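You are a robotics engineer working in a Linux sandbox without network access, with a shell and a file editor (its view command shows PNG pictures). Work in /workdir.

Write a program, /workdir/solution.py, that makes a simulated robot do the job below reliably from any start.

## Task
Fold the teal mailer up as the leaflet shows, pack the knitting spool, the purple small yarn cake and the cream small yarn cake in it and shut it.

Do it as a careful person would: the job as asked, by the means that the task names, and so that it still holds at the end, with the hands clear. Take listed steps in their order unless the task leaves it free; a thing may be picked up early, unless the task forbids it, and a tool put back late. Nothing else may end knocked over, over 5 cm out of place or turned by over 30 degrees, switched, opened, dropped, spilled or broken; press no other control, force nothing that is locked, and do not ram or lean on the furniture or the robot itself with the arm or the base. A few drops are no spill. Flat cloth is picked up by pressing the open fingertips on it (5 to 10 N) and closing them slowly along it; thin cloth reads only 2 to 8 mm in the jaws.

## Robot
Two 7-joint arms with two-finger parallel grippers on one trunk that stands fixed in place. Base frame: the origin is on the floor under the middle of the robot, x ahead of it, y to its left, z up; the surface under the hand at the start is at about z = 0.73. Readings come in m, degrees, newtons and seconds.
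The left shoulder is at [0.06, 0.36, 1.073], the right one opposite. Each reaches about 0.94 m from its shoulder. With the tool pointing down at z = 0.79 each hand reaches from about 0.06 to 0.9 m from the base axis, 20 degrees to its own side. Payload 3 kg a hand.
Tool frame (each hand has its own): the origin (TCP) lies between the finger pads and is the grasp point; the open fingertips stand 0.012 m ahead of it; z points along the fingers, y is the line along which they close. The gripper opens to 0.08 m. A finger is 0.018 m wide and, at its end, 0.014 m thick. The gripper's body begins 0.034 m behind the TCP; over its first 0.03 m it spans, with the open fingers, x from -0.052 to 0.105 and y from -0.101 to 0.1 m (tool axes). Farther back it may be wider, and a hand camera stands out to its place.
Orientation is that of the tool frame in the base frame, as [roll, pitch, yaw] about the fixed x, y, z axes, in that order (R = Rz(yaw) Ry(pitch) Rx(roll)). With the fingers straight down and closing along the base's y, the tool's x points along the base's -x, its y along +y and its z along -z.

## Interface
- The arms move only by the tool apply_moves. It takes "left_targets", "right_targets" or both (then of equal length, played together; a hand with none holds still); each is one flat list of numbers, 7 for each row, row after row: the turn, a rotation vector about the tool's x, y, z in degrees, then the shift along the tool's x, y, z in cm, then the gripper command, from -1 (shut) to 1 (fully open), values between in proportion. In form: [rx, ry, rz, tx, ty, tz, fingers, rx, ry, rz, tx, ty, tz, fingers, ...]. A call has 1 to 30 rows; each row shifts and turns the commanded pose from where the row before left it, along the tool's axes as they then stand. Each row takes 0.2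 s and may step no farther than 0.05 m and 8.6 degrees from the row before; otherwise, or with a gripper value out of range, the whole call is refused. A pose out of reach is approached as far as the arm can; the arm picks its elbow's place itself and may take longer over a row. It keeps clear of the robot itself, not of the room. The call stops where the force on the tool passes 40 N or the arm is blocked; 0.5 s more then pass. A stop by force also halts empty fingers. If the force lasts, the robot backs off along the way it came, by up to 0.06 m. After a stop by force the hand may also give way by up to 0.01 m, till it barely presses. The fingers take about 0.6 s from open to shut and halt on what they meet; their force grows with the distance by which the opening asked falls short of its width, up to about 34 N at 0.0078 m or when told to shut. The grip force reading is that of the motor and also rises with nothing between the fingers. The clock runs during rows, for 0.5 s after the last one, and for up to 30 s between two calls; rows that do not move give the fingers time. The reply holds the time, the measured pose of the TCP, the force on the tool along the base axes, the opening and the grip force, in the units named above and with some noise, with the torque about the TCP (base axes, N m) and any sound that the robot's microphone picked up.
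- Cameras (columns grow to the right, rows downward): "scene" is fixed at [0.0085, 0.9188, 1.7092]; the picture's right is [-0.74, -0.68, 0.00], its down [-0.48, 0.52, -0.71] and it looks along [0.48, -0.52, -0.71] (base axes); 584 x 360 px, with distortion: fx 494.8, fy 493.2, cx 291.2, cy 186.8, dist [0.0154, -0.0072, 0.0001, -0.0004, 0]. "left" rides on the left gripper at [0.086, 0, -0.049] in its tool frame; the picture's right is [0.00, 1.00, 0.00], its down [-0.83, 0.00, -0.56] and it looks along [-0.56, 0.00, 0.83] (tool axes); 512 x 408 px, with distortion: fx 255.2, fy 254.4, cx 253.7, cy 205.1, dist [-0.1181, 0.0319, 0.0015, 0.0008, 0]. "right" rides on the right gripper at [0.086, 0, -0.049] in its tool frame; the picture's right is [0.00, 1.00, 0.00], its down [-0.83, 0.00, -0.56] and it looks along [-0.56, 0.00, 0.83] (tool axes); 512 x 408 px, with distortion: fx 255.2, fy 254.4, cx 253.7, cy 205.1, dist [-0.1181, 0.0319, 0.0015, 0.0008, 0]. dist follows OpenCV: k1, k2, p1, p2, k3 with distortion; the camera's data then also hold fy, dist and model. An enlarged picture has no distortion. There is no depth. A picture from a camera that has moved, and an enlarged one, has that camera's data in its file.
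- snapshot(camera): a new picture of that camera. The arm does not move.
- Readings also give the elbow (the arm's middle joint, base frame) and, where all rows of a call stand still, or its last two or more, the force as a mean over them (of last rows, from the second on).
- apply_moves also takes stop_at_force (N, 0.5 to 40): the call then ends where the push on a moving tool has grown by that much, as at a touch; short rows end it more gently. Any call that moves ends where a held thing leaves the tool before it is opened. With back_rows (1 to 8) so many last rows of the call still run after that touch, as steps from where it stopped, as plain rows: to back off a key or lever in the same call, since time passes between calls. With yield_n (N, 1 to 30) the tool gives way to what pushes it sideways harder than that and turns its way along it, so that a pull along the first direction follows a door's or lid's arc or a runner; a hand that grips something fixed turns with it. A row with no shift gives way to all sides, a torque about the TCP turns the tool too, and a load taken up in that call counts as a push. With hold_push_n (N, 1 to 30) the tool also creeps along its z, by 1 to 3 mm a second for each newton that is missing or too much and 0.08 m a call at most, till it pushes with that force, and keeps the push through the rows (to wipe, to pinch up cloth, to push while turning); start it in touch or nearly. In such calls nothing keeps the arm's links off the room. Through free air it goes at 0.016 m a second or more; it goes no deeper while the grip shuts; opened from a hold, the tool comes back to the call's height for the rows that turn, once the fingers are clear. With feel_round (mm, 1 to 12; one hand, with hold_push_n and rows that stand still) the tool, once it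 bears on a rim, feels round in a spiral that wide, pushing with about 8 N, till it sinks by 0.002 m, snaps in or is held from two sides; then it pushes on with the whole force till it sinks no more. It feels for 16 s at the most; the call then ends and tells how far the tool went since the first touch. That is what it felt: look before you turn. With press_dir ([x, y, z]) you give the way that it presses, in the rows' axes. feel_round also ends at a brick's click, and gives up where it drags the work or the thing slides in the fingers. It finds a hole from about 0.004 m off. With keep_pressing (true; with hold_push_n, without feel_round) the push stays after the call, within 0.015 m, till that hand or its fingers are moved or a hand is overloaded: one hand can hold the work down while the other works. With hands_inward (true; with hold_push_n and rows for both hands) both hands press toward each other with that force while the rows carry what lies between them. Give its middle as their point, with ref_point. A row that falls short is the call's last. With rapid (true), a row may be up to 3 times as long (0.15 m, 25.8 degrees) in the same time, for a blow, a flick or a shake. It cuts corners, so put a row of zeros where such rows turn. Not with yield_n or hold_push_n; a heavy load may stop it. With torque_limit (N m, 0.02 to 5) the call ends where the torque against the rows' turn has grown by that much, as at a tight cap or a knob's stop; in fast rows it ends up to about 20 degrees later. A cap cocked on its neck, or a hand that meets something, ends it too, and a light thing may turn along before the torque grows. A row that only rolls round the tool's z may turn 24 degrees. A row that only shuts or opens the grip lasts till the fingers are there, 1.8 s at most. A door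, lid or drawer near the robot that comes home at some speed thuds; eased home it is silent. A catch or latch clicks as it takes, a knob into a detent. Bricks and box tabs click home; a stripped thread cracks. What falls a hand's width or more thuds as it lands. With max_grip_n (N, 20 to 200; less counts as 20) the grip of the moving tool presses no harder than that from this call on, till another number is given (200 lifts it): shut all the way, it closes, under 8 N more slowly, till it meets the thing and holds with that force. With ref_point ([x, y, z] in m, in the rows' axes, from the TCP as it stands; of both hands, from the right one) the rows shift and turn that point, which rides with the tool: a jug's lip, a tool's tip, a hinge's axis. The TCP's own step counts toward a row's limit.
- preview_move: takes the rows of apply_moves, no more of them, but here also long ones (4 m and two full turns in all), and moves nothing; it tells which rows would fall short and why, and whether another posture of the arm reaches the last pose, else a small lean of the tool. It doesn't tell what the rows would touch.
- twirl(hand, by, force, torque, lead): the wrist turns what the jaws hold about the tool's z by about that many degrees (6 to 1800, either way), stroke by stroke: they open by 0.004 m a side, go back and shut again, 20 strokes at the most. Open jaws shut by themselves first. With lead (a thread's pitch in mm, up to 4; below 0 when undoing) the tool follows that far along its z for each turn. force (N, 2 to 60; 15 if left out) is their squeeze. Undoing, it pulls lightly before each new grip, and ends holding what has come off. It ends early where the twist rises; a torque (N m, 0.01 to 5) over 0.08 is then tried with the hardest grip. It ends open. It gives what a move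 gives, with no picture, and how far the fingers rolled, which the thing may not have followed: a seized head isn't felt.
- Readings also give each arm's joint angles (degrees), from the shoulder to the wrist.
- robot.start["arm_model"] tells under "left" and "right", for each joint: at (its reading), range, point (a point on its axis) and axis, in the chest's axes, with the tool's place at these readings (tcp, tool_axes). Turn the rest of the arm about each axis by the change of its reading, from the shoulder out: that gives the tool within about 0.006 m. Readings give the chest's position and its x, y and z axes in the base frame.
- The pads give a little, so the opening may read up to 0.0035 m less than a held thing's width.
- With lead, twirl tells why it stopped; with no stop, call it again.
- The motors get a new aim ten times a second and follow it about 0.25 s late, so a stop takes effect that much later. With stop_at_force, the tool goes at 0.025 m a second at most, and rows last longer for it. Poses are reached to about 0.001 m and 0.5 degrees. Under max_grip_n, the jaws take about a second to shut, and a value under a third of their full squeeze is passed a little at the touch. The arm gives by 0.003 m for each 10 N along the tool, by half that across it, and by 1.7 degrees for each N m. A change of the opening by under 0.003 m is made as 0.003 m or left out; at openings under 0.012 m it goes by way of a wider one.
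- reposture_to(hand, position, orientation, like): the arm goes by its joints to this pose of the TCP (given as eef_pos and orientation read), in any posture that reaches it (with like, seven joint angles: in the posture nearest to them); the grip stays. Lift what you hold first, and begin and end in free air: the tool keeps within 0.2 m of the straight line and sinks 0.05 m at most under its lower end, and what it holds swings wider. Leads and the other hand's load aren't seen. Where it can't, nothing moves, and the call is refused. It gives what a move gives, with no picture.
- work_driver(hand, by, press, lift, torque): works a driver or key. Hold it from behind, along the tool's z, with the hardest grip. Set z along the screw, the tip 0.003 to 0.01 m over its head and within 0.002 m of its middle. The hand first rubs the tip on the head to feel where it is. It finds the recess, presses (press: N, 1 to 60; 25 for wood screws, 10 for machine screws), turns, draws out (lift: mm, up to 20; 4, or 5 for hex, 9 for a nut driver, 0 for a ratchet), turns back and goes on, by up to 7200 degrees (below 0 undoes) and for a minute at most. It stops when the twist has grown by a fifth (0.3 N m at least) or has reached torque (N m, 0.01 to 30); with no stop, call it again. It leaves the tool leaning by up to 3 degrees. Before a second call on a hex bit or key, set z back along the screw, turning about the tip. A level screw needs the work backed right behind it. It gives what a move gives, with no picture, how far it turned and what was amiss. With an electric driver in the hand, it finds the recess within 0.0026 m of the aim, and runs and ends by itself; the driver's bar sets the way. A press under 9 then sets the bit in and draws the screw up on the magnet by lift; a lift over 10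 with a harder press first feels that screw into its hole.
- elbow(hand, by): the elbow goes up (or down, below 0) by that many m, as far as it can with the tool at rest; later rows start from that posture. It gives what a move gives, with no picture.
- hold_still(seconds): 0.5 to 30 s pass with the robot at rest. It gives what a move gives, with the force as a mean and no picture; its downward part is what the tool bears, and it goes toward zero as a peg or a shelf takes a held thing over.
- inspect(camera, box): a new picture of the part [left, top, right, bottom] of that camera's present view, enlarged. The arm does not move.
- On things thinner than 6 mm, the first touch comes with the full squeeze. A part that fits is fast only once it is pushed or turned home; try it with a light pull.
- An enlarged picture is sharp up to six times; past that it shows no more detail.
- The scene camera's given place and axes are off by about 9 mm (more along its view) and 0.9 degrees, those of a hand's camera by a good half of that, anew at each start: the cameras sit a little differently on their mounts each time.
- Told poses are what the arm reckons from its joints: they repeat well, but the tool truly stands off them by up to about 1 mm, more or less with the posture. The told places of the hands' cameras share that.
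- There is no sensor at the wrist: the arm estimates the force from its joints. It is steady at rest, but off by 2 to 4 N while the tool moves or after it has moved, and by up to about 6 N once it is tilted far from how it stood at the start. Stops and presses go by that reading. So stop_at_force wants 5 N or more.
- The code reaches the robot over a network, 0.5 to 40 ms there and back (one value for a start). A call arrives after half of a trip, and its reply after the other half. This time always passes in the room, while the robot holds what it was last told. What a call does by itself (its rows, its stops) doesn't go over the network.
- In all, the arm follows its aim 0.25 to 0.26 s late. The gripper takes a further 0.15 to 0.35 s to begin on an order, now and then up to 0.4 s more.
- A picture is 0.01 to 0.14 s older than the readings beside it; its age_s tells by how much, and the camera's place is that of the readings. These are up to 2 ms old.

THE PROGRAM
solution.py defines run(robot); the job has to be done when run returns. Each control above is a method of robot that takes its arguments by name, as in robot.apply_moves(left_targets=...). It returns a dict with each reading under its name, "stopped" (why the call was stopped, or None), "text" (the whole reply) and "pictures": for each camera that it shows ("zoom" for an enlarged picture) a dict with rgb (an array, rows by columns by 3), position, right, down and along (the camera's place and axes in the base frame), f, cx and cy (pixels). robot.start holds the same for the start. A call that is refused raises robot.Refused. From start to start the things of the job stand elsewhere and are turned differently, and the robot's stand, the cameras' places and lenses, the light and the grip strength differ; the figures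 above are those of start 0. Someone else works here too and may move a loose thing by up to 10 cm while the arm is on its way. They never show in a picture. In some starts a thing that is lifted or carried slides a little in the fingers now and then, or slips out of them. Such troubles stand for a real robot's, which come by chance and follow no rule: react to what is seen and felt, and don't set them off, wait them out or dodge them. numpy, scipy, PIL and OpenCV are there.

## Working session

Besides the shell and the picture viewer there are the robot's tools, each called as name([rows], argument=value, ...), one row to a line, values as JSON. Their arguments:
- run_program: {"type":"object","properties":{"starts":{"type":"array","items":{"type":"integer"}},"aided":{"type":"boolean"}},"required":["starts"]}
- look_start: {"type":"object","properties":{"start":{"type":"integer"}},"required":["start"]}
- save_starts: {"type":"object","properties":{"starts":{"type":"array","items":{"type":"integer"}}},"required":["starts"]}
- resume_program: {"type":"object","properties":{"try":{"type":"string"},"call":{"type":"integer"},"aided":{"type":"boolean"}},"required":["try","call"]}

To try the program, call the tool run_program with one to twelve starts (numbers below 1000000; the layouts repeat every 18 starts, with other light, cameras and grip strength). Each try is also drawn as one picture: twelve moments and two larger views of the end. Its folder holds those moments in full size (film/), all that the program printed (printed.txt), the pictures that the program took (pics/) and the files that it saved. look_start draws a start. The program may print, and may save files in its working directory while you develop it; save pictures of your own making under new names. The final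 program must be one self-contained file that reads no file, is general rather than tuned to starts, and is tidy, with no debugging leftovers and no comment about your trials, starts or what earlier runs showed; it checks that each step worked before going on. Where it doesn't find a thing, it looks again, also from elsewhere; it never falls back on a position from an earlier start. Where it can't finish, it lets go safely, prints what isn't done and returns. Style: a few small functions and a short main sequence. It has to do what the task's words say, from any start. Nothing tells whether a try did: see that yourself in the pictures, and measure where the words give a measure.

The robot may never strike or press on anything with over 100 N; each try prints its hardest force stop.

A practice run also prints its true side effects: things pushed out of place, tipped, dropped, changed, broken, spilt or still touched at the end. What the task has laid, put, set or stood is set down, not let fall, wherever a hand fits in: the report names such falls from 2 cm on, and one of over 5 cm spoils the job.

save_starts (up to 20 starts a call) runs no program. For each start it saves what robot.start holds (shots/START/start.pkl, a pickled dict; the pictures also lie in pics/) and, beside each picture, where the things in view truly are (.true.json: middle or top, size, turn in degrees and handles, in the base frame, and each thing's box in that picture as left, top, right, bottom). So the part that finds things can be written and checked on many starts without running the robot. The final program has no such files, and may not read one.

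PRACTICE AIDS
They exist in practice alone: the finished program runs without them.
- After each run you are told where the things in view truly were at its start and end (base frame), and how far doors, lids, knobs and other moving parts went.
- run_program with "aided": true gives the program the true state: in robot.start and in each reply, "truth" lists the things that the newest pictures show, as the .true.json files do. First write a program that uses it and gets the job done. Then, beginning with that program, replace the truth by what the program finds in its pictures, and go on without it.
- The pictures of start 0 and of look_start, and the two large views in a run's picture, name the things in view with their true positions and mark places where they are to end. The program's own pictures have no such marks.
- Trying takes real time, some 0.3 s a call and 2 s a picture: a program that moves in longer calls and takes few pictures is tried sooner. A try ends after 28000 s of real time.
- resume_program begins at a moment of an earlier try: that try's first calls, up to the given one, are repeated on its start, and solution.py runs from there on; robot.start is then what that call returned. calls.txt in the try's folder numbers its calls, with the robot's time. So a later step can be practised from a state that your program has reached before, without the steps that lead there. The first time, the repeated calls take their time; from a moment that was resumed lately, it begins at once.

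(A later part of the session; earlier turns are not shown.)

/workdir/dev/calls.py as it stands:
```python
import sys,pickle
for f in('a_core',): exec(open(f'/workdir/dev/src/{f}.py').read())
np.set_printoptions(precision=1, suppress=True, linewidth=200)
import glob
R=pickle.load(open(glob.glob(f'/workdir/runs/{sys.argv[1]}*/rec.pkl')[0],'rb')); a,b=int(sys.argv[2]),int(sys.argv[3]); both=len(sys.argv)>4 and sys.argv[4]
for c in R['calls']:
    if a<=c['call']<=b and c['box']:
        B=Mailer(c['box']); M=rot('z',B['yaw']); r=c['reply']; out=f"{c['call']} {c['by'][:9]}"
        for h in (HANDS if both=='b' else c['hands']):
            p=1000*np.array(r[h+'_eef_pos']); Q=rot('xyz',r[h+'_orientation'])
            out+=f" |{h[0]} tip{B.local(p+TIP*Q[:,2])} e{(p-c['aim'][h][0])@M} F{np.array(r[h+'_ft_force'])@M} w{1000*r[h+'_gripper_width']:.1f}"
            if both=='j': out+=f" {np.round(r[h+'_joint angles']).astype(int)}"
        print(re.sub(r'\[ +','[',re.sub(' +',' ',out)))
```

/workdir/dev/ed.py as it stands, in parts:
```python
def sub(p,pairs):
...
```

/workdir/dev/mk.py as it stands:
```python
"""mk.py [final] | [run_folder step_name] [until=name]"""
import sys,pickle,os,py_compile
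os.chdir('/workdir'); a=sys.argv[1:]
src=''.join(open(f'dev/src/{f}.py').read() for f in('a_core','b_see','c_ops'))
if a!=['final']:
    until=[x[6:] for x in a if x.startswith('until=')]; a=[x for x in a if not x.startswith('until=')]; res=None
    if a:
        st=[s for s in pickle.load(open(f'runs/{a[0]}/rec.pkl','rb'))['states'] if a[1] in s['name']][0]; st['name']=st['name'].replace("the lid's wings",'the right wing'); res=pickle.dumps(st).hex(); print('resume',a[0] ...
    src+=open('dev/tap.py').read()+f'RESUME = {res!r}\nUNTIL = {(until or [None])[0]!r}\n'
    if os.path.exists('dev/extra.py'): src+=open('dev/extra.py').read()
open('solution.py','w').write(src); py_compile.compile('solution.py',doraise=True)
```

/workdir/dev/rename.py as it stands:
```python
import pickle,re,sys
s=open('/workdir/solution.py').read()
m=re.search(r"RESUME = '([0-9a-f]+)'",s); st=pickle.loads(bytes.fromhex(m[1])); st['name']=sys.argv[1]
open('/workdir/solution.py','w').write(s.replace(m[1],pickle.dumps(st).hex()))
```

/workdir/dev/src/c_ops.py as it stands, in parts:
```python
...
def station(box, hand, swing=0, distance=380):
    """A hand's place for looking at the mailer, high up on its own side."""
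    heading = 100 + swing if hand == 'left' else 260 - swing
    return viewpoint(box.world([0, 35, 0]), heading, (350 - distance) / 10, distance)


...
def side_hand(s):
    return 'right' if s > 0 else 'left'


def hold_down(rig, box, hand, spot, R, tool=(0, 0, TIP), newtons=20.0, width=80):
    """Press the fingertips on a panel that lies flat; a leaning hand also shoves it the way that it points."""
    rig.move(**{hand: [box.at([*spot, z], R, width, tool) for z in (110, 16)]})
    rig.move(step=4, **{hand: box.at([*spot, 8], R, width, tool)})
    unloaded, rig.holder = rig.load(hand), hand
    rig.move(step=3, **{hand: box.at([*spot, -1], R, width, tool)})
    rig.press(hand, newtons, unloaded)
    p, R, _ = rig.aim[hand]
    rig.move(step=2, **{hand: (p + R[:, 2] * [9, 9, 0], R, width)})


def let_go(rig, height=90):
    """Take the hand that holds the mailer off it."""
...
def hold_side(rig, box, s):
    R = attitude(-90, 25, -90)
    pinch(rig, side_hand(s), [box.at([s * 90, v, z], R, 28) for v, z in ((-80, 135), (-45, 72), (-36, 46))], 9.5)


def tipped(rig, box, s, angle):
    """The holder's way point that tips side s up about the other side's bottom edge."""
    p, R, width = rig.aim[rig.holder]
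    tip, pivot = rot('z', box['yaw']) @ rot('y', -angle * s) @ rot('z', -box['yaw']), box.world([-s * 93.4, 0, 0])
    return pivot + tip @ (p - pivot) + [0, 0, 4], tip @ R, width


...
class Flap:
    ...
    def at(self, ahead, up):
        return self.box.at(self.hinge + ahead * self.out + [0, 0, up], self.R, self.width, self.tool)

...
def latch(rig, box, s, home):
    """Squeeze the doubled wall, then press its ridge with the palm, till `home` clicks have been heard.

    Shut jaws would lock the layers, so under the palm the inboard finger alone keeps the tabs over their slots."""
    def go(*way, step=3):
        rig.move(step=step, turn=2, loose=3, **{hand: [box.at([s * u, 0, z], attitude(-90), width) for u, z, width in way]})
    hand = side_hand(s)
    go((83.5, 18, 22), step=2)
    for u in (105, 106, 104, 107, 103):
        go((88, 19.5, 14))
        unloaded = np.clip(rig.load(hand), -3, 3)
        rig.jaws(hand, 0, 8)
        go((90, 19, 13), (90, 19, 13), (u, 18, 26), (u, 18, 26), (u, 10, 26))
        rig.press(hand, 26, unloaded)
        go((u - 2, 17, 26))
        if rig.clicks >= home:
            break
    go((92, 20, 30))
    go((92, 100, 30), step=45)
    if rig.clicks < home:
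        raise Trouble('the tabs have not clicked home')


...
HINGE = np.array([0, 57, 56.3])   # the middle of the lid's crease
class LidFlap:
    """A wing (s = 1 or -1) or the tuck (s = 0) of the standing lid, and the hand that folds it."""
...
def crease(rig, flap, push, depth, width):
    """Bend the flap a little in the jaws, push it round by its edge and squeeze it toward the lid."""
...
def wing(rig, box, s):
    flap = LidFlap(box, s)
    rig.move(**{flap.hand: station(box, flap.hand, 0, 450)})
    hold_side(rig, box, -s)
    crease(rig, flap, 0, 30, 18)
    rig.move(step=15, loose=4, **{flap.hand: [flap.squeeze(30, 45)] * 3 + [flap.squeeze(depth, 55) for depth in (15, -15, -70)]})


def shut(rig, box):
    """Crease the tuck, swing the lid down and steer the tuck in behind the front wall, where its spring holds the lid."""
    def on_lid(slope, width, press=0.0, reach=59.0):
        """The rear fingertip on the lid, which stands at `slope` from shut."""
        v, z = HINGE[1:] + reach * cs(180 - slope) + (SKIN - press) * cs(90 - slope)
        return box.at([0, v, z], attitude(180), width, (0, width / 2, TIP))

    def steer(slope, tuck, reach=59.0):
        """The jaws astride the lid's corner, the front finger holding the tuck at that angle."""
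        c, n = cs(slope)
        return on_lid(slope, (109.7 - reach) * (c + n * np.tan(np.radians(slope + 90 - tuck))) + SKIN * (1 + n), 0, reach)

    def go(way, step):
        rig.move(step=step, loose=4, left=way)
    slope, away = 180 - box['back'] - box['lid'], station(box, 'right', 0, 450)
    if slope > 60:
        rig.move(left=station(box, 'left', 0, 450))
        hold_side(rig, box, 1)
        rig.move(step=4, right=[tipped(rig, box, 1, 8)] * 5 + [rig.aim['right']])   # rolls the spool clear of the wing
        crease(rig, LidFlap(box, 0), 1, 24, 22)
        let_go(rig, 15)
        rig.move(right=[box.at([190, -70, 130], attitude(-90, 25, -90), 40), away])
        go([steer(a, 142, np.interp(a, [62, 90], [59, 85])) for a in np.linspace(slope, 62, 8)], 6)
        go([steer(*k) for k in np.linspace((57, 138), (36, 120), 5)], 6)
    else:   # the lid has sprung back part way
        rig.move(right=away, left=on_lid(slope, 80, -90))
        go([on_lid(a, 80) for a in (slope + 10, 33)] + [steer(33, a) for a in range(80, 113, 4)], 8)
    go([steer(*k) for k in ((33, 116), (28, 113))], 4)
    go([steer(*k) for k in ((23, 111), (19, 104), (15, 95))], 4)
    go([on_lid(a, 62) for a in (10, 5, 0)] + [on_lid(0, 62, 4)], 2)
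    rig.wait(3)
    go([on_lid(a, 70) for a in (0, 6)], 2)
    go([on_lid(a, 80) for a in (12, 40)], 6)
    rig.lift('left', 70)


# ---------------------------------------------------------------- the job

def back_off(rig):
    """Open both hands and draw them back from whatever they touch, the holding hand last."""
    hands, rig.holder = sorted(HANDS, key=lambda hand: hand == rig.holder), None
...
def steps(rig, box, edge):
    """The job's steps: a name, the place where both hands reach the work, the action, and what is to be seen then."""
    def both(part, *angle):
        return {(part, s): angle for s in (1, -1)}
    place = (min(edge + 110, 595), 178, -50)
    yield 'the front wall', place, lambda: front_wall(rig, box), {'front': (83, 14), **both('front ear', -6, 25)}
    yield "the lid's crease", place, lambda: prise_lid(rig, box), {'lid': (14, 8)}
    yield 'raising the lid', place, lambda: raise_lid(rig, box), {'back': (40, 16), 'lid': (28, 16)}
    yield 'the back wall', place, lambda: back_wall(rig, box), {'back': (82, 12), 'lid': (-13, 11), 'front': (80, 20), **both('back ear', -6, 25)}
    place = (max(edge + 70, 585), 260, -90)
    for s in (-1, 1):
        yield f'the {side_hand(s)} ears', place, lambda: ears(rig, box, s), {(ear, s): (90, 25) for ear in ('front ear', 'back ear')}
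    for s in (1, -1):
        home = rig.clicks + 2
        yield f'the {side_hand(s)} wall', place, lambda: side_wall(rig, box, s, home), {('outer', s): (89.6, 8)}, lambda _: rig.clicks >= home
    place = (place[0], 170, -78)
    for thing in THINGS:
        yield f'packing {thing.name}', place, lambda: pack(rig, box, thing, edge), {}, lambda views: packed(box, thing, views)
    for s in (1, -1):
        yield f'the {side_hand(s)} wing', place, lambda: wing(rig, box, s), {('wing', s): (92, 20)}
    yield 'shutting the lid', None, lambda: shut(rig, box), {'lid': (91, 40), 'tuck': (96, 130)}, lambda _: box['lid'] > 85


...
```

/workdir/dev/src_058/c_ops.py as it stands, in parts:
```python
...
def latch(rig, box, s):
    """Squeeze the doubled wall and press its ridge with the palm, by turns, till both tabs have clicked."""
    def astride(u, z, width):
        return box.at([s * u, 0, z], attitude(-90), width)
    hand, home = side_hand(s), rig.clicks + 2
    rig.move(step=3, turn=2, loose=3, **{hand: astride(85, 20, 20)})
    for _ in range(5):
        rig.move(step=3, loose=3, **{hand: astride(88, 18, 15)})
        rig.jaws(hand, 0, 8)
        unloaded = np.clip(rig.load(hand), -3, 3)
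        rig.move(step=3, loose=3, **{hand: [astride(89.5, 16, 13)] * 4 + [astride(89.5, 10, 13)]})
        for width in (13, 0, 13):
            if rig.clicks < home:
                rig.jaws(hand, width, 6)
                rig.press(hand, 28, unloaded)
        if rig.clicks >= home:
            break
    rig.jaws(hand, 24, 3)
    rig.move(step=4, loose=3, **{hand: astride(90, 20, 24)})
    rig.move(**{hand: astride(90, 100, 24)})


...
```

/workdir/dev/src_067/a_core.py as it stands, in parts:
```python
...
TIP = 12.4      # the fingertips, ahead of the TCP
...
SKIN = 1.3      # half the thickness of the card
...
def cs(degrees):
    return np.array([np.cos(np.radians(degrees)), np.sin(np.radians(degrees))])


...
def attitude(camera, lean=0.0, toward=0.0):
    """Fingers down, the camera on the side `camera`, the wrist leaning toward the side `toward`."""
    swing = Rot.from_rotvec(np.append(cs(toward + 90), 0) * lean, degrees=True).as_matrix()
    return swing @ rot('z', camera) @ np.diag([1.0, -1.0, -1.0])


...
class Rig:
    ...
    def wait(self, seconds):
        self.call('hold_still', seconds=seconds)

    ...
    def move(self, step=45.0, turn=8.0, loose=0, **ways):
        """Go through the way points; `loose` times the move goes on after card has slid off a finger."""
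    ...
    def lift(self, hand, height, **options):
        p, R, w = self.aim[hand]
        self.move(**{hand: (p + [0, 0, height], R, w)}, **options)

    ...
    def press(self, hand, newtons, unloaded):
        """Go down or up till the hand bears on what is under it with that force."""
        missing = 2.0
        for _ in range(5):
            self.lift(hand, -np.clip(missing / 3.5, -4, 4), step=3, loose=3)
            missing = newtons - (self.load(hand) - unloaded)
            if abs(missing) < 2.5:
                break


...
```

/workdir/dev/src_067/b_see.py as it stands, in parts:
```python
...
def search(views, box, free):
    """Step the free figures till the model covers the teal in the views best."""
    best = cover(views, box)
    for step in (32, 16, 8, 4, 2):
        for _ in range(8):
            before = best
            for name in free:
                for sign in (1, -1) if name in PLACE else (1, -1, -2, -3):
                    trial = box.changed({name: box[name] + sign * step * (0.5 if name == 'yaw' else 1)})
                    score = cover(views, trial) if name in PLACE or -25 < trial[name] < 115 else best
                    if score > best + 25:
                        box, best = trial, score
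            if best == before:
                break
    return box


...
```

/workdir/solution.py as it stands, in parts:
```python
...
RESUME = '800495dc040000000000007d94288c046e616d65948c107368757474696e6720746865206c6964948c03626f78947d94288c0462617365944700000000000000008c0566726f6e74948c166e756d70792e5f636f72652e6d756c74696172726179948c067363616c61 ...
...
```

```bash
cd /workdir && python dev/calls.py 068 225 243 b; echo; python dev/calls.py 068 256 278 b; echo;  python dev/calls.py 068 281 296; echo; python dev/calls.py 068 386 396
```

```text
225 latch |l tip[-56.2 -55.3 34.8] e[-0.2 1.2 3.8] F[0.5 -0.6 9.9] w2.9 |r tip[83.8 -0.7 17.9] e[0.3 -0.7 -0.1] F[-0.9 -3.3 1. ] w22.4
226 latch |l tip[-56. -55.2 34.9] e[-0.1 1.3 3.9] F[0.3 0.3 7.3] w2.9 |r tip[88.3 -0.5 18.4] e[0.3 -0.5 -1.1] F[1.6 -1.8 -0.5] w12.8
227 latch |l tip[-56.6 -55.2 34.9] e[-0.7 1.3 3.9] F[1.5 -0.8 9.9] w2.9 |r tip[89.3 -0.3 18.8] e[1.3 -0.3 -0.7] F[1.7 -0. -0.1] w9.0
228 latch |l tip[-53.3 -55.2 34.7] e[2.7 1.3 3.7] F[8.5 0.7 9.6] w2.9 |r tip[101.2 -0.7 14.1] e[-3.6 -0.7 4.1] F[-10.4 -3.1 6.4] w24.9
229 press |l tip[-53.3 -55.2 34.7] e[2.7 1.3 3.7] F[8.7 0.5 10.1] w2.9 |r tip[101.2 -0.7 14.1] e[-3.6 -0.7 4.7] F[-9.9 -4.1 7.9] w24.9
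230 press |l tip[-53.3 -55.2 34.7] e[2.7 1.3 3.7] F[8.5 0.8 9.6] w2.9 |r tip[101. -0.4 13.7] e[-3.8 -0.5 8.3] F[-5.3 -8.1 15.3] w24.4
231 press |l tip[-53.3 -55.3 34.7] e[2.7 1.2 3.7] F[8.4 1. 9.2] w2.9 |r tip[100.9 -0.3 13.3] e[-4. -0.4 10.8] F[-6.1 -7.4 18.4] w27.3
232 press |l tip[-53.3 -55.3 34.7] e[2.7 1.2 3.7] F[7.4 0.6 9.4] w2.9 |r tip[100.8 -0.1 12.5] e[-4. -0.2 12. ] F[-4.4 -11.9 22.1] w27.3
233 press |l tip[-53.3 -55.3 34.7] e[2.7 1.2 3.7] F[8.2 1.1 8.4] w2.9 |r tip[101.2 -0.1 12. ] e[-3.7 -0.2 12.5] F[-4.2 -9. 21. ] w27.3
234 latch |l tip[-53.5 -55.3 35.1] e[2.3 1.2 4.1] F[7.6 -0.3 11.8] w2.9 |r tip[101.9 -0.9 15.6] e[-1.1 -0.9 -1.4] F[-6.3 -0.9 -5.3] w26.0
235 latch |l tip[-55.2 -54.9 34.5] e[0.8 1.5 3.5] F[4. 1.3 9.1] w2.9 |r tip[93. -0.2 19.3] e[1. -0.3 -0.7] F[1.1 -0.4 0. ] w28.8
236 latch |l tip[-55.3 -55.1 34.5] e[0.7 1.4 3.5] F[3.9 1.1 10.1] w2.9 |r tip[92.5 -0. 99.7] e[0.5 -0.1 -0.3] F[-0.7 -2. -0.8] w28.8
237 let_go |l tip[-56.5 -56.2 34.8] e[-0.5 0.4 0.3] F[1. 0.6 0. ] w2.9 |r tip[92.4 0.1 99.6] e[0.4 0. -0.4] F[-0.6 -2. -0.8] w28.8
238 let_go |l tip[-56.5 -56.2 34.8] e[-0.5 0.4 0.3] F[0.7 0.6 -0.3] w39.8 |r tip[92.4 0.1 99.6] e[0.4 0. -0.4] F[-0.7 -2. -0.8] w28.8
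239 let_go |l tip[-56.6 -55.8 44.7] e[-0.6 0.8 0.2] F[0.4 0.2 -1.5] w39.8 |r tip[92.3 0.1 99.6] e[0.3 0. -0.4] F[-0.7 -2. -0.8] w28.8
240 let_go |l tip[-56.3 -56.4 134.1] e[-0.3 0.1 -0.4] F[1.8 -1.5 -1.7] w39.8 |r tip[92.5 0.3 99.4] e[0.5 0.2 -0.6] F[-1.2 -1.8 0.4] w28.8
241 look |l tip[-138.3 12. 247.1] e[-0.4 0.1 0.1] F[0.3 -0. -0.9] w79.9 |r tip[138.6 10.1 246. ] e[1. 0.5 -1. ] F[-0. -1.8 -1.9] w80.1

256 roll_over |l tip[-81.5 0.1 66.5] e[-0. 0.1 0.3] F[1.1 -0.4 1.9] w40.0 |r tip[56.9 -55.3 34.4] e[1. 1.1 3.4] F[0.5 -2.4 6.3] w2.9
257 roll_over |l tip[-82. -0.5 54.2] e[0.1 -0.5 1. ] F[1.2 0.2 2.6] w40.0 |r tip[56.8 -55.4 34.4] e[0.9 1. 3.4] F[0.6 -2.2 7. ] w2.9
258 roll_over |l tip[-81.9 -0.1 46.4] e[-1.4 -0.1 1.3] F[-0.9 -0.1 4.3] w35.2 |r tip[56.7 -55.5 34.4] e[0.8 0.9 3.4] F[1.5 -3. 7.6] w2.9
259 roll_over |l tip[-79.3 -0.1 34.9] e[-0.7 -0.1 0.9] F[1.2 0.5 2.2] w32.8 |r tip[56.6 -55.5 34.3] e[0.7 0.9 3.3] F[-1. -1.7 5.4] w2.9
260 roll_over |l tip[-79.8 0.1 20.9] e[-0.4 0.1 0.4] F[0.8 -0.4 0. ] w30.1 |r tip[55.8 -56. 34.4] e[-0.1 0.4 3.4] F[0.9 -3.2 6.8] w2.9
261 latch |l tip[-83.2 -0.2 19.5] e[0.2 -0.2 1.5] F[1.3 -4.5 5.4] w22.9 |r tip[55.9 -55.9 34.4] e[-0. 0.5 3.4] F[-1.5 -1.5 3.9] w2.9
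262 latch |l tip[-86.7 -0.7 20.4] e[1.1 -0.7 0.9] F[4.3 -2.2 3.6] w18.9 |r tip[54.7 -56.1 34.3] e[-1.2 0.3 3.3] F[-1.7 -2.9 7.2] w2.9
263 latch |l tip[-90.4 -0.2 21.4] e[-2.3 -0.3 1.9] F[-1. -2.7 3.8] w9.2 |r tip[55.6 -56.2 34.3] e[-0.3 0.2 3.3] F[-1.3 -1.2 6.3] w2.9
264 latch |l tip[-102. 0.5 12.1] e[2.9 0.4 2.1] F[9.4 0.4 7.1] w27.3 |r tip[53. -56.6 34.2] e[-2.9 -0. 3.2] F[-6.7 1.2 4.2] w2.9
265 press |l tip[-102. 0.3 12. ] e[2.9 0.2 2.6] F[9.5 -0.6 6.2] w27.3 |r tip[53. -56.5 34.2] e[-2.9 -0. 3.2] F[-6.8 0.7 5.2] w2.9
266 press |l tip[-102. 0.8 11.5] e[2.9 0.7 6.1] F[9.6 -2.6 14.8] w27.1 |r tip[53. -56.5 34.1] e[-2.9 -0. 3.1] F[-6.6 1.3 4.9] w2.9
267 press |l tip[-101.9 0.6 11. ] e[3. 0.5 9.6] F[10. -6.2 24.8] w26.6 |r tip[53. -56.6 34.1] e[-2.9 -0.1 3.1] F[-7.7 2.5 2.8] w2.9
268 press |l tip[-101.9 0.7 11. ] e[3. 0.6 10.8] F[9.8 -6.1 26.4] w26.6 |r tip[53. -56.6 34.1] e[-2.9 -0.1 3.1] F[-7.2 1.4 4.5] w2.9
269 press |l tip[-101.9 0.7 11. ] e[3. 0.6 11.5] F[9.7 -8.1 30. ] w26.6 |r tip[53. -56.6 34.1] e[-2.9 -0.1 3.1] F[-7.8 2.7 2.5] w2.9
270 latch |l tip[-101.7 -0.9 14.9] e[1.3 -0.9 -2.1] F[5.4 0.2 -2.9] w26.6 |r tip[53.3 -56.9 34.4] e[-2.5 -0.3 3.4] F[-4.9 -2.6 6.1] w2.9
271 latch |l tip[-92.5 -0.5 19.3] e[-0.5 -0.5 -0.7] F[-0.2 -0.2 -1.1] w29.9 |r tip[54.8 -56.3 34.3] e[-1.2 0.1 3.3] F[-3.4 -1.1 5.7] w2.9
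272 latch |l tip[-92.5 -0.7 99.8] e[-0.5 -0.7 -0.2] F[-0. -1. -1.2] w29.9 |r tip[55. -56.3 34.3] e[-1. 0.2 3.3] F[-2.7 -1. 5.6] w2.9
273 let_go |l tip[-92.5 -0.4 99.4] e[-0.5 -0.4 -0.6] F[-0. -1. -1.] w29.9 |r tip[56.1 -56.2 34.2] e[0.1 0.3 -0.3] F[-1.2 -1.5 0.8] w2.9
274 let_go |l tip[-92.5 -0.4 99.4] e[-0.5 -0.4 -0.6] F[-0.1 -1. -1.1] w29.9 |r tip[56.1 -56.1 34.2] e[0.1 0.4 -0.3] F[-1.3 -1.3 -0.1] w39.8
275 let_go |l tip[-92.5 -0.4 99.4] e[-0.5 -0.4 -0.6] F[-0. -0.8 -0.9] w29.9 |r tip[56. -56.3 44.2] e[-0. 0.2 -0.3] F[-1.7 -1.3 -1.8] w39.8
276 let_go |l tip[-92.3 -0.5 99.5] e[-0.3 -0.5 -0.5] F[0.5 -0.7 -1.5] w29.9 |r tip[56.4 -56. 134.6] e[0.4 0.5 0.1] F[0.2 -1.7 -1. ] w39.8
277 look |l tip[-138.5 11.7 246.1] e[-0.5 -0.1 -0.9] F[0.9 0.2 -1.9] w79.9 |r tip[137.4 9.5 247.2] e[-0.2 -0.1 0.2] F[-0.6 -0.6 -0.6] w80.1

282 bring |l tip[-214.2 -2.7 279. ] e[0.2 -0.3 0.5] F[1.2 0.3 -0.6] w79.9
283 pinch |r tip[90.6 -78.9 135. ] e[0.7 1.1 -0. ] F[-0.8 -1. 1.4] w27.9
284 pinch |r tip[89.8 -36.1 45.6] e[-0.2 -0.1 -0.4] F[-1.3 -1.4 0.9] w27.9
285 pinch |r tip[89.8 -36.1 45.6] e[-0.2 -0.1 -0.4] F[-1.5 -1.5 0.9] w9.0
286 pinch |r tip[89.5 -35.9 45.6] e[-0.5 0.1 3.6] F[-0. -3.6 5.4] w9.0
287 bring |r tip[89.3 -35.8 45.6] e[-0.6 0.2 0.1] F[-0.7 -2.4 1.1] w9.0
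288 slide |r tip[182.9 -19.8 45.9] e[-1. 0.1 0.4] F[-1.5 -2.3 0.7] w9.0
289 bring |r tip[89. -35.4 45.7] e[-1. 0.6 3.7] F[-2.1 -1.9 8.2] w9.0
290 let_go |r tip[90. -36.3 45.7] e[0. -0.4 0.2] F[-0.9 -1.5 0.7] w9.0
291 let_go |r tip[90. -36.3 45.7] e[0. -0.4 0.2] F[-0.9 -1.7 0.8] w40.0
292 let_go |r tip[89.8 -36. 55.5] e[-0.2 -0. -0. ] F[-1.5 -2. -0.4] w40.0
293 let_go |r tip[90. -35.9 146. ] e[0. 0.1 0.5] F[-1.1 -0.5 -1.3] w40.0
294 look |l tip[-140.4 40.3 246.5] e[-0.5 0.4 -0.5] F[1. -0.7 -1. ] w79.9 |r tip[129.4 -17.9 246.7] e[-0.4 -0.5 -0.3] F[-1.2 -1.1 -0.3] w80.1

387 wing |l tip[-217.1 42.2 279.4] e[0.5 0.3 0.9] F[1.4 -0.1 -1.5] w80.1
388 pinch |r tip[89.9 -80.3 134.7] e[-0.1 -0.2 -0.2] F[-1.2 -2.4 0.5] w27.9
389 pinch |r tip[89.5 -36. 46.4] e[-0.5 -0. 0.4] F[-0.2 -0.6 1.2] w27.9
390 pinch |r tip[90.1 -35.8 46.2] e[0.1 0.2 0.2] F[-1.1 -0.8 0.8] w9.0
391 pinch |r tip[90. -35.7 46.2] e[0. 0.3 4.2] F[0. -1.3 8.7] w9.0
392 crease |l tip[-191.7 64.4 127.9] e[0.2 -0.1 -0. ] F[1.1 -0.5 0.3] w40.0
393 crease |l tip[-102.1 64.6 128. ] e[-0.2 0.1 0.1] F[-0.7 -1.3 -0.6] w40.0
394 crease |l tip[-102.4 64.7 128.2] e[-0.5 0.2 0.3] F[-1.1 -0.5 -0.4] w2.9
395 crease |l tip[-96.3 49.4 130.1] e[-1.3 -0.1 0.6] F[-2.9 2. 3.1] w2.9
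396 crease |l tip[-142.3 41.6 130.8] e[0.3 0.3 0.5] F[0.8 0.1 -0.8] w39.8
```

```bash
cd /workdir && cat dev/ed.py && cp -r dev/src dev/src_078 && python - <<'E'
import sys; sys.path.insert(0,'dev')
from ed import sub
sub('dev/src/c_ops.py',[
(("def shut(rig, box):","# ---------------------------------------------------------------- the job"),
'''def shut(rig, box):
    """Swing the lid down and steer the tuck in behind the front wall. Only the tuck's spring holds the lid, so it is creased lightly."""
    def on_lid(slope, width, press=0.0, reach=65.0):
        """The rear fingertip on the lid, which stands at `slope` from shut."""
        v, z = HINGE[1:] + reach * cs(180 - slope) + (SKIN - press) * cs(90 - slope)
        return box.at([0, v, z], attitude(180), width, (0, width / 2, TIP))

    def steer(slope, tuck):
        """The jaws astride the lid's corner, the front fingertip on the tuck's face, holding it at that angle."""
        (c, n), (down, ahead) = cs(slope), cs(slope + 90 - tuck)
        free = min(44.7, 36 * down / n)
        return on_lid(slope, free * (c + n * ahead / down) + SKIN * (1 + n), 0, 109.7 - free)

    def go(way, step):
        rig.move(step=step, loose=4, left=way)
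    slope, away = 180 - box['back'] - box['lid'], station(box, 'right', 0, 450)
    if slope > 60:
        rig.move(left=station(box, 'left', 0, 450))
        hold_side(rig, box, 1)
        rig.move(step=4, right=[tipped(rig, box, 1, 8)] * 5 + [rig.aim['right']])   # rolls the spool clear of the wing
        crease(rig, LidFlap(box, 0), 1, 19, 38)
        let_go(rig, 15)
        rig.move(right=[box.at([190, -70, 130], attitude(-90, 25, -90), 40), away])
        go([steer(a, 119) for a in np.linspace(min(slope, 90), 55, 9)], 6)
        go([steer(*k) for k in np.linspace((50, 118), (33, 111), 5)], 6)
    else:   # the lid has come up again
        rig.move(right=away, left=on_lid(slope, 80, -90))
        go(on_lid(slope + 10, 80), 20)
    if 25 < slope <= 60:
        go([on_lid(28, 80)] + [steer(28, a) for a in range(60, 109, 4)], 6)
    if slope > 25:
        go([steer(*k) for k in ((28, 109), (23, 107))], 4)
        go([steer(*k) for k in ((19, 102), (15, 93))], 4)
    go([on_lid(a, 62) for a in (10, 5, 0)] + [on_lid(0, 62, 4)], 2)
    rig.wait(3)
    go([on_lid(a, 70) for a in (0, 6)], 2)
    go([on_lid(a, 80) for a in (12, 40)], 6)
    rig.lift('left', 70)


def press_ridges(rig, box):
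    """Being gripped lifts the inner walls a little in their slots."""
    for s in (1, -1):
        hold_down(rig, box, side_hand(s), (s * 92, 0), attitude(90 - 90 * s), newtons=27, width=0, level=58)
        let_go(rig)
        rig.move(**{side_hand(s): station(box, side_hand(s))})


'''),
("newtons=20.0, width=80):","newtons=20.0, width=80, level=0):"),
("""[box.at([*spot, z], R, width, tool) for z in (110, 16)]})
    rig.move(step=4, **{hand: box.at([*spot, 8], R, width, tool)})""","""[box.at([*spot, level + z], R, width, tool) for z in (110, 16)]})
    rig.move(step=4, **{hand: box.at([*spot, level + 8], R, width, tool)})"""),
("box.at([*spot, -1], R, width, tool)","box.at([*spot, level - 1], R, width, tool)"),
("rig.press(hand, 26, unloaded)","rig.press(hand, 28, unloaded)"),
("""{'lid': (91, 40), 'tuck': (96, 130)}, lambda _: box['lid'] > 85
""","""{'lid': (91, 40), 'tuck': (90, 130)}, lambda _: box['lid'] > 87.5 and box['tuck'] > 80
    yield 'pressing the side walls home', None, lambda: press_ridges(rig, box), {'lid': (91, 4)}
"""),
])
sub('dev/src/a_core.py',[("        for _ in range(5):\n            self.lift(hand, -np.clip","        for _ in range(8):\n            self.lift(hand, -np.clip")])
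E
python dev/mk.py 074_start33 "the tuck"; python dev/rename.py "shutting the lid"
```

```text
def sub(p,pairs):
    p=f'/workdir/dev/src/{p}.py' if '/' not in p else p
    s=open(p).read()
    for a,b in pairs:
        if isinstance(a,tuple):
            i=s.index(a[0]); j=s.index(a[1],i); s=s[:i]+b+s[j:]
        else:
            assert s.count(a)==1,(a,s.count(a)); s=s.replace(a,b)
    open(p,'w').write(s)
resume 074_start33 call 410 the tuck
```

```bash
cd /workdir && ls runs | tail -3 && grep -n "def press_ridges" solution.py && grep -c "RESUME" solution.py
```

```text
076_start33
077_start33
078_start33
980:def press_ridges(rig, box):
4
```

resume_program(try="074_start33", call=410, aided=true)

```text
start 33: the program ran to its end; ended at 731 s after 63 calls; force stops 0; side effects: none; picture: runs/079_start33/film.png
truly, at the start (base frame, m): teal mailer middle [0.54, 0.154, 0.731], turned -64.0 degrees; knitting spool middle [0.553, -0.284, 0.751], turned 5.0 degrees; teal mailer inside top [0.544, 0.156, 0.733], turned -64.0 degrees; small yarn cake middle [0.557, -0.201, 0.753], turned -175.0 degrees; small yarn cake middle [0.526, -0.119, 0.753], turned -135.0 degrees; wooden tray middle [0.545, -0.203, 0.737], turned 5.0 degrees; teal mailer front wall middle [0.465, 0.117, 0.731], turned to 0.0 degrees (shut 90.0, open 0.0); teal mailer left front ear middle [0.415, 0.22, 0.731], turned to -0.0 degrees (shut 90.0, open 0.0); teal mailer back wall middle [0.615, 0.192, 0.731], turned to -0.0 degrees (shut 90.0, open 0.0); teal mailer left outer wall middle [0.486, 0.263, 0.731], turned to -0.0 degrees (shut 90.0, open 0.0); teal mailer right front ear middle [0.517, 0.015, 0.731], turned to -0.0 degrees (shut 90.0, open 0.0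); teal mailer right outer wall middle [0.594, 0.046, 0.731], turned to -0.0 degrees (shut 90.0, open 0.0); teal mailer left wall top middle [0.472, 0.29, 0.731], turned to 0.0 degrees (shut 90.0, open 0.0); teal mailer left back ear middle [0.563, 0.294, 0.731], turned to 0.0 degrees (shut 90.0, open 0.0); teal mailer right wall top middle [0.608, 0.018, 0.731], turned to 0.0 degrees (shut 90.0, open 0.0); teal mailer right back ear middle [0.665, 0.089, 0.731], turned to 0.0 degrees (shut 90.0, open 0.0)
truly, at the end (base frame, m): teal mailer middle [0.592, 0.173, 0.731], turned -79.0 degrees; knitting spool middle [0.599, 0.109, 0.75], turned 11.0 degrees; teal mailer inside top [0.595, 0.174, 0.733], turned -79.0 degrees; small yarn cake middle [0.605, 0.224, 0.752], turned 179.0 degrees; small yarn cake middle [0.571, 0.174, 0.752], turned -140.0 degrees; teal mailer right lid wing middle [0.605, 0.091, 0.802], turned to 87.8 degrees (shut 90.0, open 0.0); teal mailer left lid wing middle [0.574, 0.254, 0.802], turned to 87.8 degrees (shut 90.0, open 0.0); teal mailer tuck flap middle [0.536, 0.162, 0.84], turned to 59.3 degrees (shut 90.0, open 0.0); teal mailer right wall top middle [0.609, 0.084, 0.787], turned to 78.3 degrees (shut 90.0, open 0.0); teal mailer left wall top middle [0.575, 0.262, 0.787], turned to 88.8 degrees (shut 90.0, open 0.0); teal mailer lid middle [0.602, 0.175, 0.818], turned to 53.6 degrees (shut 90.0, open 0.0); teal mailer right inner wall middle [0.608, 0.088, 0.761], turned to 100.8 degrees (shut 90.0, open 0.0); teal mailer right outer wall middle [0.609, 0.081, 0.759], turned to 89.6 degrees (shut 90.0, open 0.0); teal mailer left outer wall middle [0.574, 0.265, 0.759], turned to 89.5 degrees (shut 90.0, open 0.0); teal mailer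 front wall middle [0.536, 0.162, 0.759], turned to 90.8 degrees (shut 90.0, open 0.0); teal mailer back wall middle [0.646, 0.184, 0.759], turned to 91.3 degrees (shut 90.0, open 0.0)
truly, parts that move: teal mailer front wall turns from 90 (shut) to 0 (open) degrees: 0 at the start, 0 to 91.4 on the way, 90.8 at the end; teal mailer left front ear turns from 90 (shut) to 0 (open) degrees: -0 at the start, -0 to 89.5 on the way, 89.5 at the end; teal mailer back wall turns from 90 (shut) to 0 (open) degrees: -0 at the start, -0 to 91.4 on the way, 91.3 at the end; teal mailer left outer wall turns from 90 (shut) to 0 (open) degrees: -0 at the start, -0 to 89.5 on the way, 89.5 at the end; teal mailer right front ear turns from 90 (shut) to 0 (open) degrees: -0 at the start, -0 to -0 on the way, -0 at the end; teal mailer right outer wall turns from 90 (shut) to 0 (open) degrees: -0 at the start, -0 to 89.8 on the way, 89.6 at the end; teal mailer left wall top turns from 90 (shut) to 0 (open) degrees: 0 at the start, 0 to 88.8 on the way, 88.8 at the end; teal mailer left back ear turns from 90 (shut) to 0 (open) degrees: 0 at the start, 0 to 0 on the way, 0 at the end
NOT DONE: shutting the lid (twice)
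```

```bash
cd /workdir && cat runs/079*/log.txt | cut -c1-190; python dev/calls.py 079 416 440
```

```text
shutting the lid
  go tip[ -2.8 116.5] w39 F4 box[-0.7  5.7  1. ] tilt0 lid 36.4 tuck 111.4
  go tip[-19.   94.1] w44 F4 box[-0.3  7.6  1. ] tilt0 lid 56.6 tuck 98.1
  go tip[-24.7  83.8] w44 F2 box[-1.1  8.8  1. ] tilt0 lid 66.8 tuck 83.9
  go tip[-29.2  74.7] w47 F2 box[-1.3  7.8  2. ] tilt0 lid 74.3 tuck 69.0
  go tip[-39.1  59.4] w62 F15 box[-1.1  3.7  1. ] tilt0 lid 86.2 tuck 50.1
  go tip[-42.6  64.7] w70 F1 box[-1.1  3.7  1. ] tilt0 lid 82.1 tuck 55.4
  go tip[-31.7  99.6] w80 F-2 box[-2.3  2.9  1. ] tilt0 lid 54.8 tuck 61.0
  look c451 t702 q0.81 at 586,171,-79.1 err [ 1.  -3.1] -0.6 lid=54/52 tuck=62/61 Rr=90/78 Ri=90/101 (-46, 22, 22, 'c', 0) (-4, -21, 22, 'c', 0) (63, -7, 20, 87, 0)
  go tip[-26.4 104.6] w80 F0 box[-1.   3.1  1. ] tilt0 lid 53.0 tuck 61.7
  go tip[-22.3  88.3] w45 F0 box[-0.1 13.1  1. ] tilt0 lid 64.6 tuck 74.2
  go tip[-24.3  82.9] w45 F0 box[-0.1 13.1  1. ] tilt0 lid 68.9 tuck 69.0
  go tip[-28.8  74.8] w48 F1 box[-0.5 11.1  1. ] tilt0 lid 75.2 tuck 69.0
  go tip[-38.2  59.5] w62 F16 box[-1.4  6.2  1. ] tilt0 lid 86.2 tuck 50.5
  go tip[-43.2  64.2] w70 F-0 box[-0.4  6.   1. ] tilt0 lid 82.8 tuck 55.4
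  go tip[-31.9  99.2] w80 F-2 box[-0.4  6.   1. ] tilt0 lid 54.9 tuck 59.1
  look c473 t731 q0.82 at 589,172,-79.6 err [ 0.5 -3. ] -0.6 lid=56/54 tuck=60/59 Rr=90/78 Ri=90/101 (-48, 22, 22, 'c', 0) (64, -5, 20, 90, 0) (-5, -20, 22, 'c', 0)
NOT DONE: shutting the lid (twice)
    back off: twice
416 mv |r tip[89.4 -35.4 46. ] e[-0.7 0.6 4. ] F[-2. -2.5 6.9] w9.0
417 mv |l tip[-0.6 70. 275.2] e[-0.5 -0.1 -0.4] F[-0.1 -0.6 -1. ] w39.6
418 mv |l tip[-0. 64.4 185.6] e[-0. -0.3 -0.1] F[-1. -1.6 -0.8] w39.6
419 mv |l tip[-0.3 64.6 186. ] e[-0.3 -0.1 0.3] F[-0.9 -1.5 -1.3] w2.9
420 mv |l tip[-0.1 91.4 176.8] e[-0.1 -0.7 2.9] F[-1.2 -1.1 5.8] w2.9
421 mv |l tip[-1. 43.9 227.7] e[-1. -0.1 -0.1] F[0.1 0.1 -0.5] w39.8
422 mv |l tip[-0.6 80.2 223.9] e[-0.6 -0.6 1. ] F[-1.3 -1.1 -0.6] w44.9
423 mv |l tip[-0.5 49.5 149.4] e[-0.5 0.2 1.7] F[-1.5 -1.6 3.2] w45.1
424 mv |l tip[-0.4 44.2 148.3] e[-0.4 -0.6 0.4] F[-0.4 -1.4 1. ] w39.6
426 mv |r tip[89.5 -35.6 45.9] e[-0.5 0.3 0.4] F[-3. 0.8 1.8] w9.0
427 mv |r tip[89.7 -36. 45.3] e[-0.2 0.1 -0.2] F[-1.1 -1.1 0.6] w40.0
428 mv |r tip[89.6 -36.3 55.3] e[-0.3 -0.3 -0.2] F[-0.8 -1.4 -2. ] w40.0
429 mv |r tip[89.8 -36.4 69.9] e[-0.1 -0.4 -0.6] F[0.5 -1.1 -0.3] w40.0
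430 mv |r tip[202. -44.2 278.4] e[-0.8 -0.1 -0.1] F[-0.8 0.6 -0.5] w79.6
431 mv |l tip[-0.3 -2.8 116.5] e[-0.3 -0.3 1.9] F[0.9 -1.3 4.4] w39.4
433 mv |l tip[-0.2 -19. 94.1] e[-0.3 0.1 1.3] F[-1.2 -2.2 4.2] w44.2
435 mv |l tip[-0.8 -24.7 83.8] e[-0.8 -0.1 0.9] F[0.3 1.4 2.2] w44.4
437 mv |l tip[-0.8 -29.2 74.7] e[-0.8 -0.2 0.3] F[0.3 1.7 1.5] w47.3
439 mv |l tip[-0.4 -39.1 59.4] e[-0.4 -0.2 5.8] F[-3.2 -4.3 15.2] w62.3
```

```bash
cd /workdir && python - <<'E'
import sys; sys.path.insert(0,'dev')
from ed import sub
sub('dev/src/c_ops.py',[
(("def shut(rig, box):","def press_ridges"),
'''def shut(rig, box):
    """Swing the lid down and steer the tuck in. Only the tuck's spring holds the lid, so it is creased lightly."""
    def on_lid(slope, width, press=0.0, reach=55.0):
        """The rear fingertip on the lid, which stands at `slope` from shut."""
        v, z = HINGE[1:] + reach * cs(180 - slope) + (SKIN - press) * cs(90 - slope)
        return box.at([0, v, z], attitude(180), width, (0, width / 2, TIP))

    def steer(slope, tuck):
        """The jaws astride the lid's corner, the front fingertip on the tuck's face, holding it at that angle."""
        (c, n), (down, ahead) = cs(slope), cs(slope + 90 - tuck)
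        free = min(54.7, 36 * down / n)
        return on_lid(slope, free * (c + n * ahead / down) + SKIN * (1 + n), 0, 109.7 - free)

    def go(way, step):
        rig.move(step=step, loose=4, left=way)
    slope = 180 - box['back'] - box['lid']
    rig.move(left=station(box, 'left', 0, 450))
    hold_down(rig, box, 'right', (95, 0), attitude(0, 30, 0), width=60, level=58, shove=0)
    if slope > 60:
        crease(rig, LidFlap(box, 0), 1, 19, 36)
        go([steer(a, 121) for a in np.linspace(min(slope, 90), 55, 9)], 6)
        go([steer(*k) for k in np.linspace((50, 120), (33, 114), 5)], 6)
    else:   # the lid has come up again
        go([on_lid(slope, 80, -90), on_lid(slope + 10, 80)], 30)
    if 25 < slope <= 60:
        go([on_lid(26, 80)] + [steer(26, a) for a in range(74, 113, 4)], 6)
    if slope > 25:
        go([steer(*k) for k in ((26, 112), (22, 109))], 4)
        go([steer(*k) for k in ((18, 102), (14, 92))], 4)
    go([on_lid(a, 70) for a in (10, 5, 0)] + [on_lid(0, 70, 4)], 2)
    rig.wait(3)
    go([on_lid(a, 70) for a in (0, 6)], 2)
    go([on_lid(a, 80) for a in (12, 40)], 6)
    rig.lift('left', 70)
    rig.move(left=station(box, 'left'))


'''),
("width=80, level=0):","width=80, level=0, shove=9):"),
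("R[:, 2] * [9, 9, 0]","R[:, 2] * [shove, shove, 0]"),
("""    hold_side(rig, box, -s)
    crease(""","""    hold_side(rig, box, -s)
    if s < 0:   # this rolls the spool clear of where the right wing comes down
        rig.move(step=4, right=[tipped(rig, box, 1, 8)] * 5 + [rig.aim['right']])
    crease("""),
])
E
python dev/mk.py 074_start33 "the tuck"; python dev/rename.py "shutting the lid"; cat dev/near.py
```

```text
resume 074_start33 call 410 the tuck
"""near.py run_glob: smallest distance between the two arms' centre lines, by step"""
import sys,pickle,glob
src=open('/workdir/dev/kin.py').read(); exec(src[:src.index("g=lambda")])
st=pickle.load(open('/workdir/shots/0/start.pkl','rb')); A={h:Arm(st['arm_model'][h]) for h in HANDS}
def line(h,q):
    x,Q,P,_=A[h].fk(np.array(q)); pts=[P[3],P[4]*0+P[5],P[6],x-100*Q[:,2]]
    return np.vstack([np.linspace(a,b,12) for a,b in zip(pts,pts[1:])])
if __name__=='__main__':
  for f in sorted(glob.glob(f'/workdir/runs/{sys.argv[1]}*/rec.pkl')):
    R=pickle.load(open(f,'rb')); S=R['states']; best={}
    for c in R['calls']:
        L,Rr=(line(h,c['reply'][h+'_joint angles']) for h in HANDS); D=np.linalg.norm(L[:,None]-Rr[None],axis=2); i,j=np.unravel_index(D.argmin(),D.shape)
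        name=([s['name'] for s in S if s['call']<c['call']] or ['survey'])[-1].replace('the ','')[:14]
        best[name]=min(best.get(name,(999,)),(round(D.min()),c['call'],c['by'],round(i/12,1),round(j/12,1)))
    print(f.split('/')[-2],'; '.join(f'{k} {v[0]} c{v[1]} {v[2]} {v[3]}/{v[4]}' for k,v in best.items() if v[0]<190))
```

resume_program(try="074_start33", call=410, aided=true)

```text
start 33: the program ran to its end; ended at 691 s after 38 calls; force stops 2, the hardest at 63 N; side effects: none; picture: runs/080_start33/film.png
truly, at the start (base frame, m): teal mailer middle [0.54, 0.154, 0.731], turned -64.0 degrees; knitting spool middle [0.553, -0.284, 0.751], turned 5.0 degrees; teal mailer inside top [0.544, 0.156, 0.733], turned -64.0 degrees; small yarn cake middle [0.557, -0.201, 0.753], turned -175.0 degrees; small yarn cake middle [0.526, -0.119, 0.753], turned -135.0 degrees; wooden tray middle [0.545, -0.203, 0.737], turned 5.0 degrees; teal mailer front wall middle [0.465, 0.117, 0.731], turned to 0.0 degrees (shut 90.0, open 0.0); teal mailer left front ear middle [0.415, 0.22, 0.731], turned to -0.0 degrees (shut 90.0, open 0.0); teal mailer back wall middle [0.615, 0.192, 0.731], turned to -0.0 degrees (shut 90.0, open 0.0); teal mailer left outer wall middle [0.486, 0.263, 0.731], turned to -0.0 degrees (shut 90.0, open 0.0); teal mailer right front ear middle [0.517, 0.015, 0.731], turned to -0.0 degrees (shut 90.0, open 0.0); teal mailer right outer wall middle [0.594, 0.046, 0.731], turned to -0.0 degrees (shut 90.0, open 0.0); teal mailer left wall top middle [0.472, 0.29, 0.731], turned to 0.0 degrees (shut 90.0, open 0.0); teal mailer left back ear middle [0.563, 0.294, 0.731], turned to 0.0 degrees (shut 90.0, open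 0.0); teal mailer right wall top middle [0.608, 0.018, 0.731], turned to 0.0 degrees (shut 90.0, open 0.0); teal mailer right back ear middle [0.665, 0.089, 0.731], turned to 0.0 degrees (shut 90.0, open 0.0)
truly, at the end (base frame, m): teal mailer middle [0.57, 0.173, 0.732], turned -68.0 degrees; knitting spool middle [0.601, 0.121, 0.75], turned 20.0 degrees; teal mailer inside top [0.574, 0.175, 0.733], turned -68.0 degrees; small yarn cake middle [0.579, 0.225, 0.752], turned -167.0 degrees; small yarn cake middle [0.602, 0.169, 0.752], turned -70.0 degrees; teal mailer left lid wing middle [0.572, 0.263, 0.842], turned to 87.5 degrees (shut 90.0, open 0.0); teal mailer tuck flap middle [0.597, 0.184, 0.902], turned to 73.3 degrees (shut 90.0, open 0.0); teal mailer right lid wing middle [0.636, 0.104, 0.842], turned to 70.5 degrees (shut 90.0, open 0.0); teal mailer lid middle [0.621, 0.193, 0.841], turned to 3.3 degrees (shut 90.0, open 0.0); teal mailer right wall top middle [0.604, 0.089, 0.786], turned to 95.0 degrees (shut 90.0, open 0.0); teal mailer left wall top middle [0.537, 0.257, 0.787], turned to 88.8 degrees (shut 90.0, open 0.0); teal mailer right outer wall middle [0.605, 0.086, 0.759], turned to 89.6 degrees (shut 90.0, open 0.0); teal mailer right inner wall middle [0.602, 0.092, 0.759], turned to 85.4 degrees (shut 90.0, open 0.0); teal mailer left outer wall middle [0.536, 0.26, 0.759], turned to 89.5 degrees (shut 90.0, open 0.0); teal mailer left inner wall middle [0.538, 0.253, 0.76], turned to 90.4 degrees (shut 90.0, open 0.0); teal mailer front wall middle [0.518, 0.152, 0.759], turned to 90.1 degrees (shut 90.0, open 0.0)
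truly, parts that move: teal mailer front wall turns from 90 (shut) to 0 (open) degrees: 0 at the start, 0 to 90.1 on the way, 90.1 at the end; teal mailer left front ear turns from 90 (shut) to 0 (open) degrees: -0 at the start, -0 to 89.5 on the way, 89.5 at the end; teal mailer back wall turns from 90 (shut) to 0 (open) degrees: -0 at the start, -0 to 90.3 on the way, 89.4 at the end; teal mailer left outer wall turns from 90 (shut) to 0 (open) degrees: -0 at the start, -0 to 89.5 on the way, 89.5 at the end; teal mailer right front ear turns from 90 (shut) to 0 (open) degrees: -0 at the start, -0 to -0 on the way, -0 at the end; teal mailer right outer wall turns from 90 (shut) to 0 (open) degrees: -0 at the start, -0 to 89.9 on the way, 89.6 at the end; teal mailer left wall top turns from 90 (shut) to 0 (open) degrees: 0 at the start, 0 to 88.8 on the way, 88.8 at the end; teal mailer left back ear turns from 90 (shut) to 0 (open) degrees: 0 at the start, 0 to 0 on the way, 0 at the end
NOT DONE: shutting the lid (twice)
```

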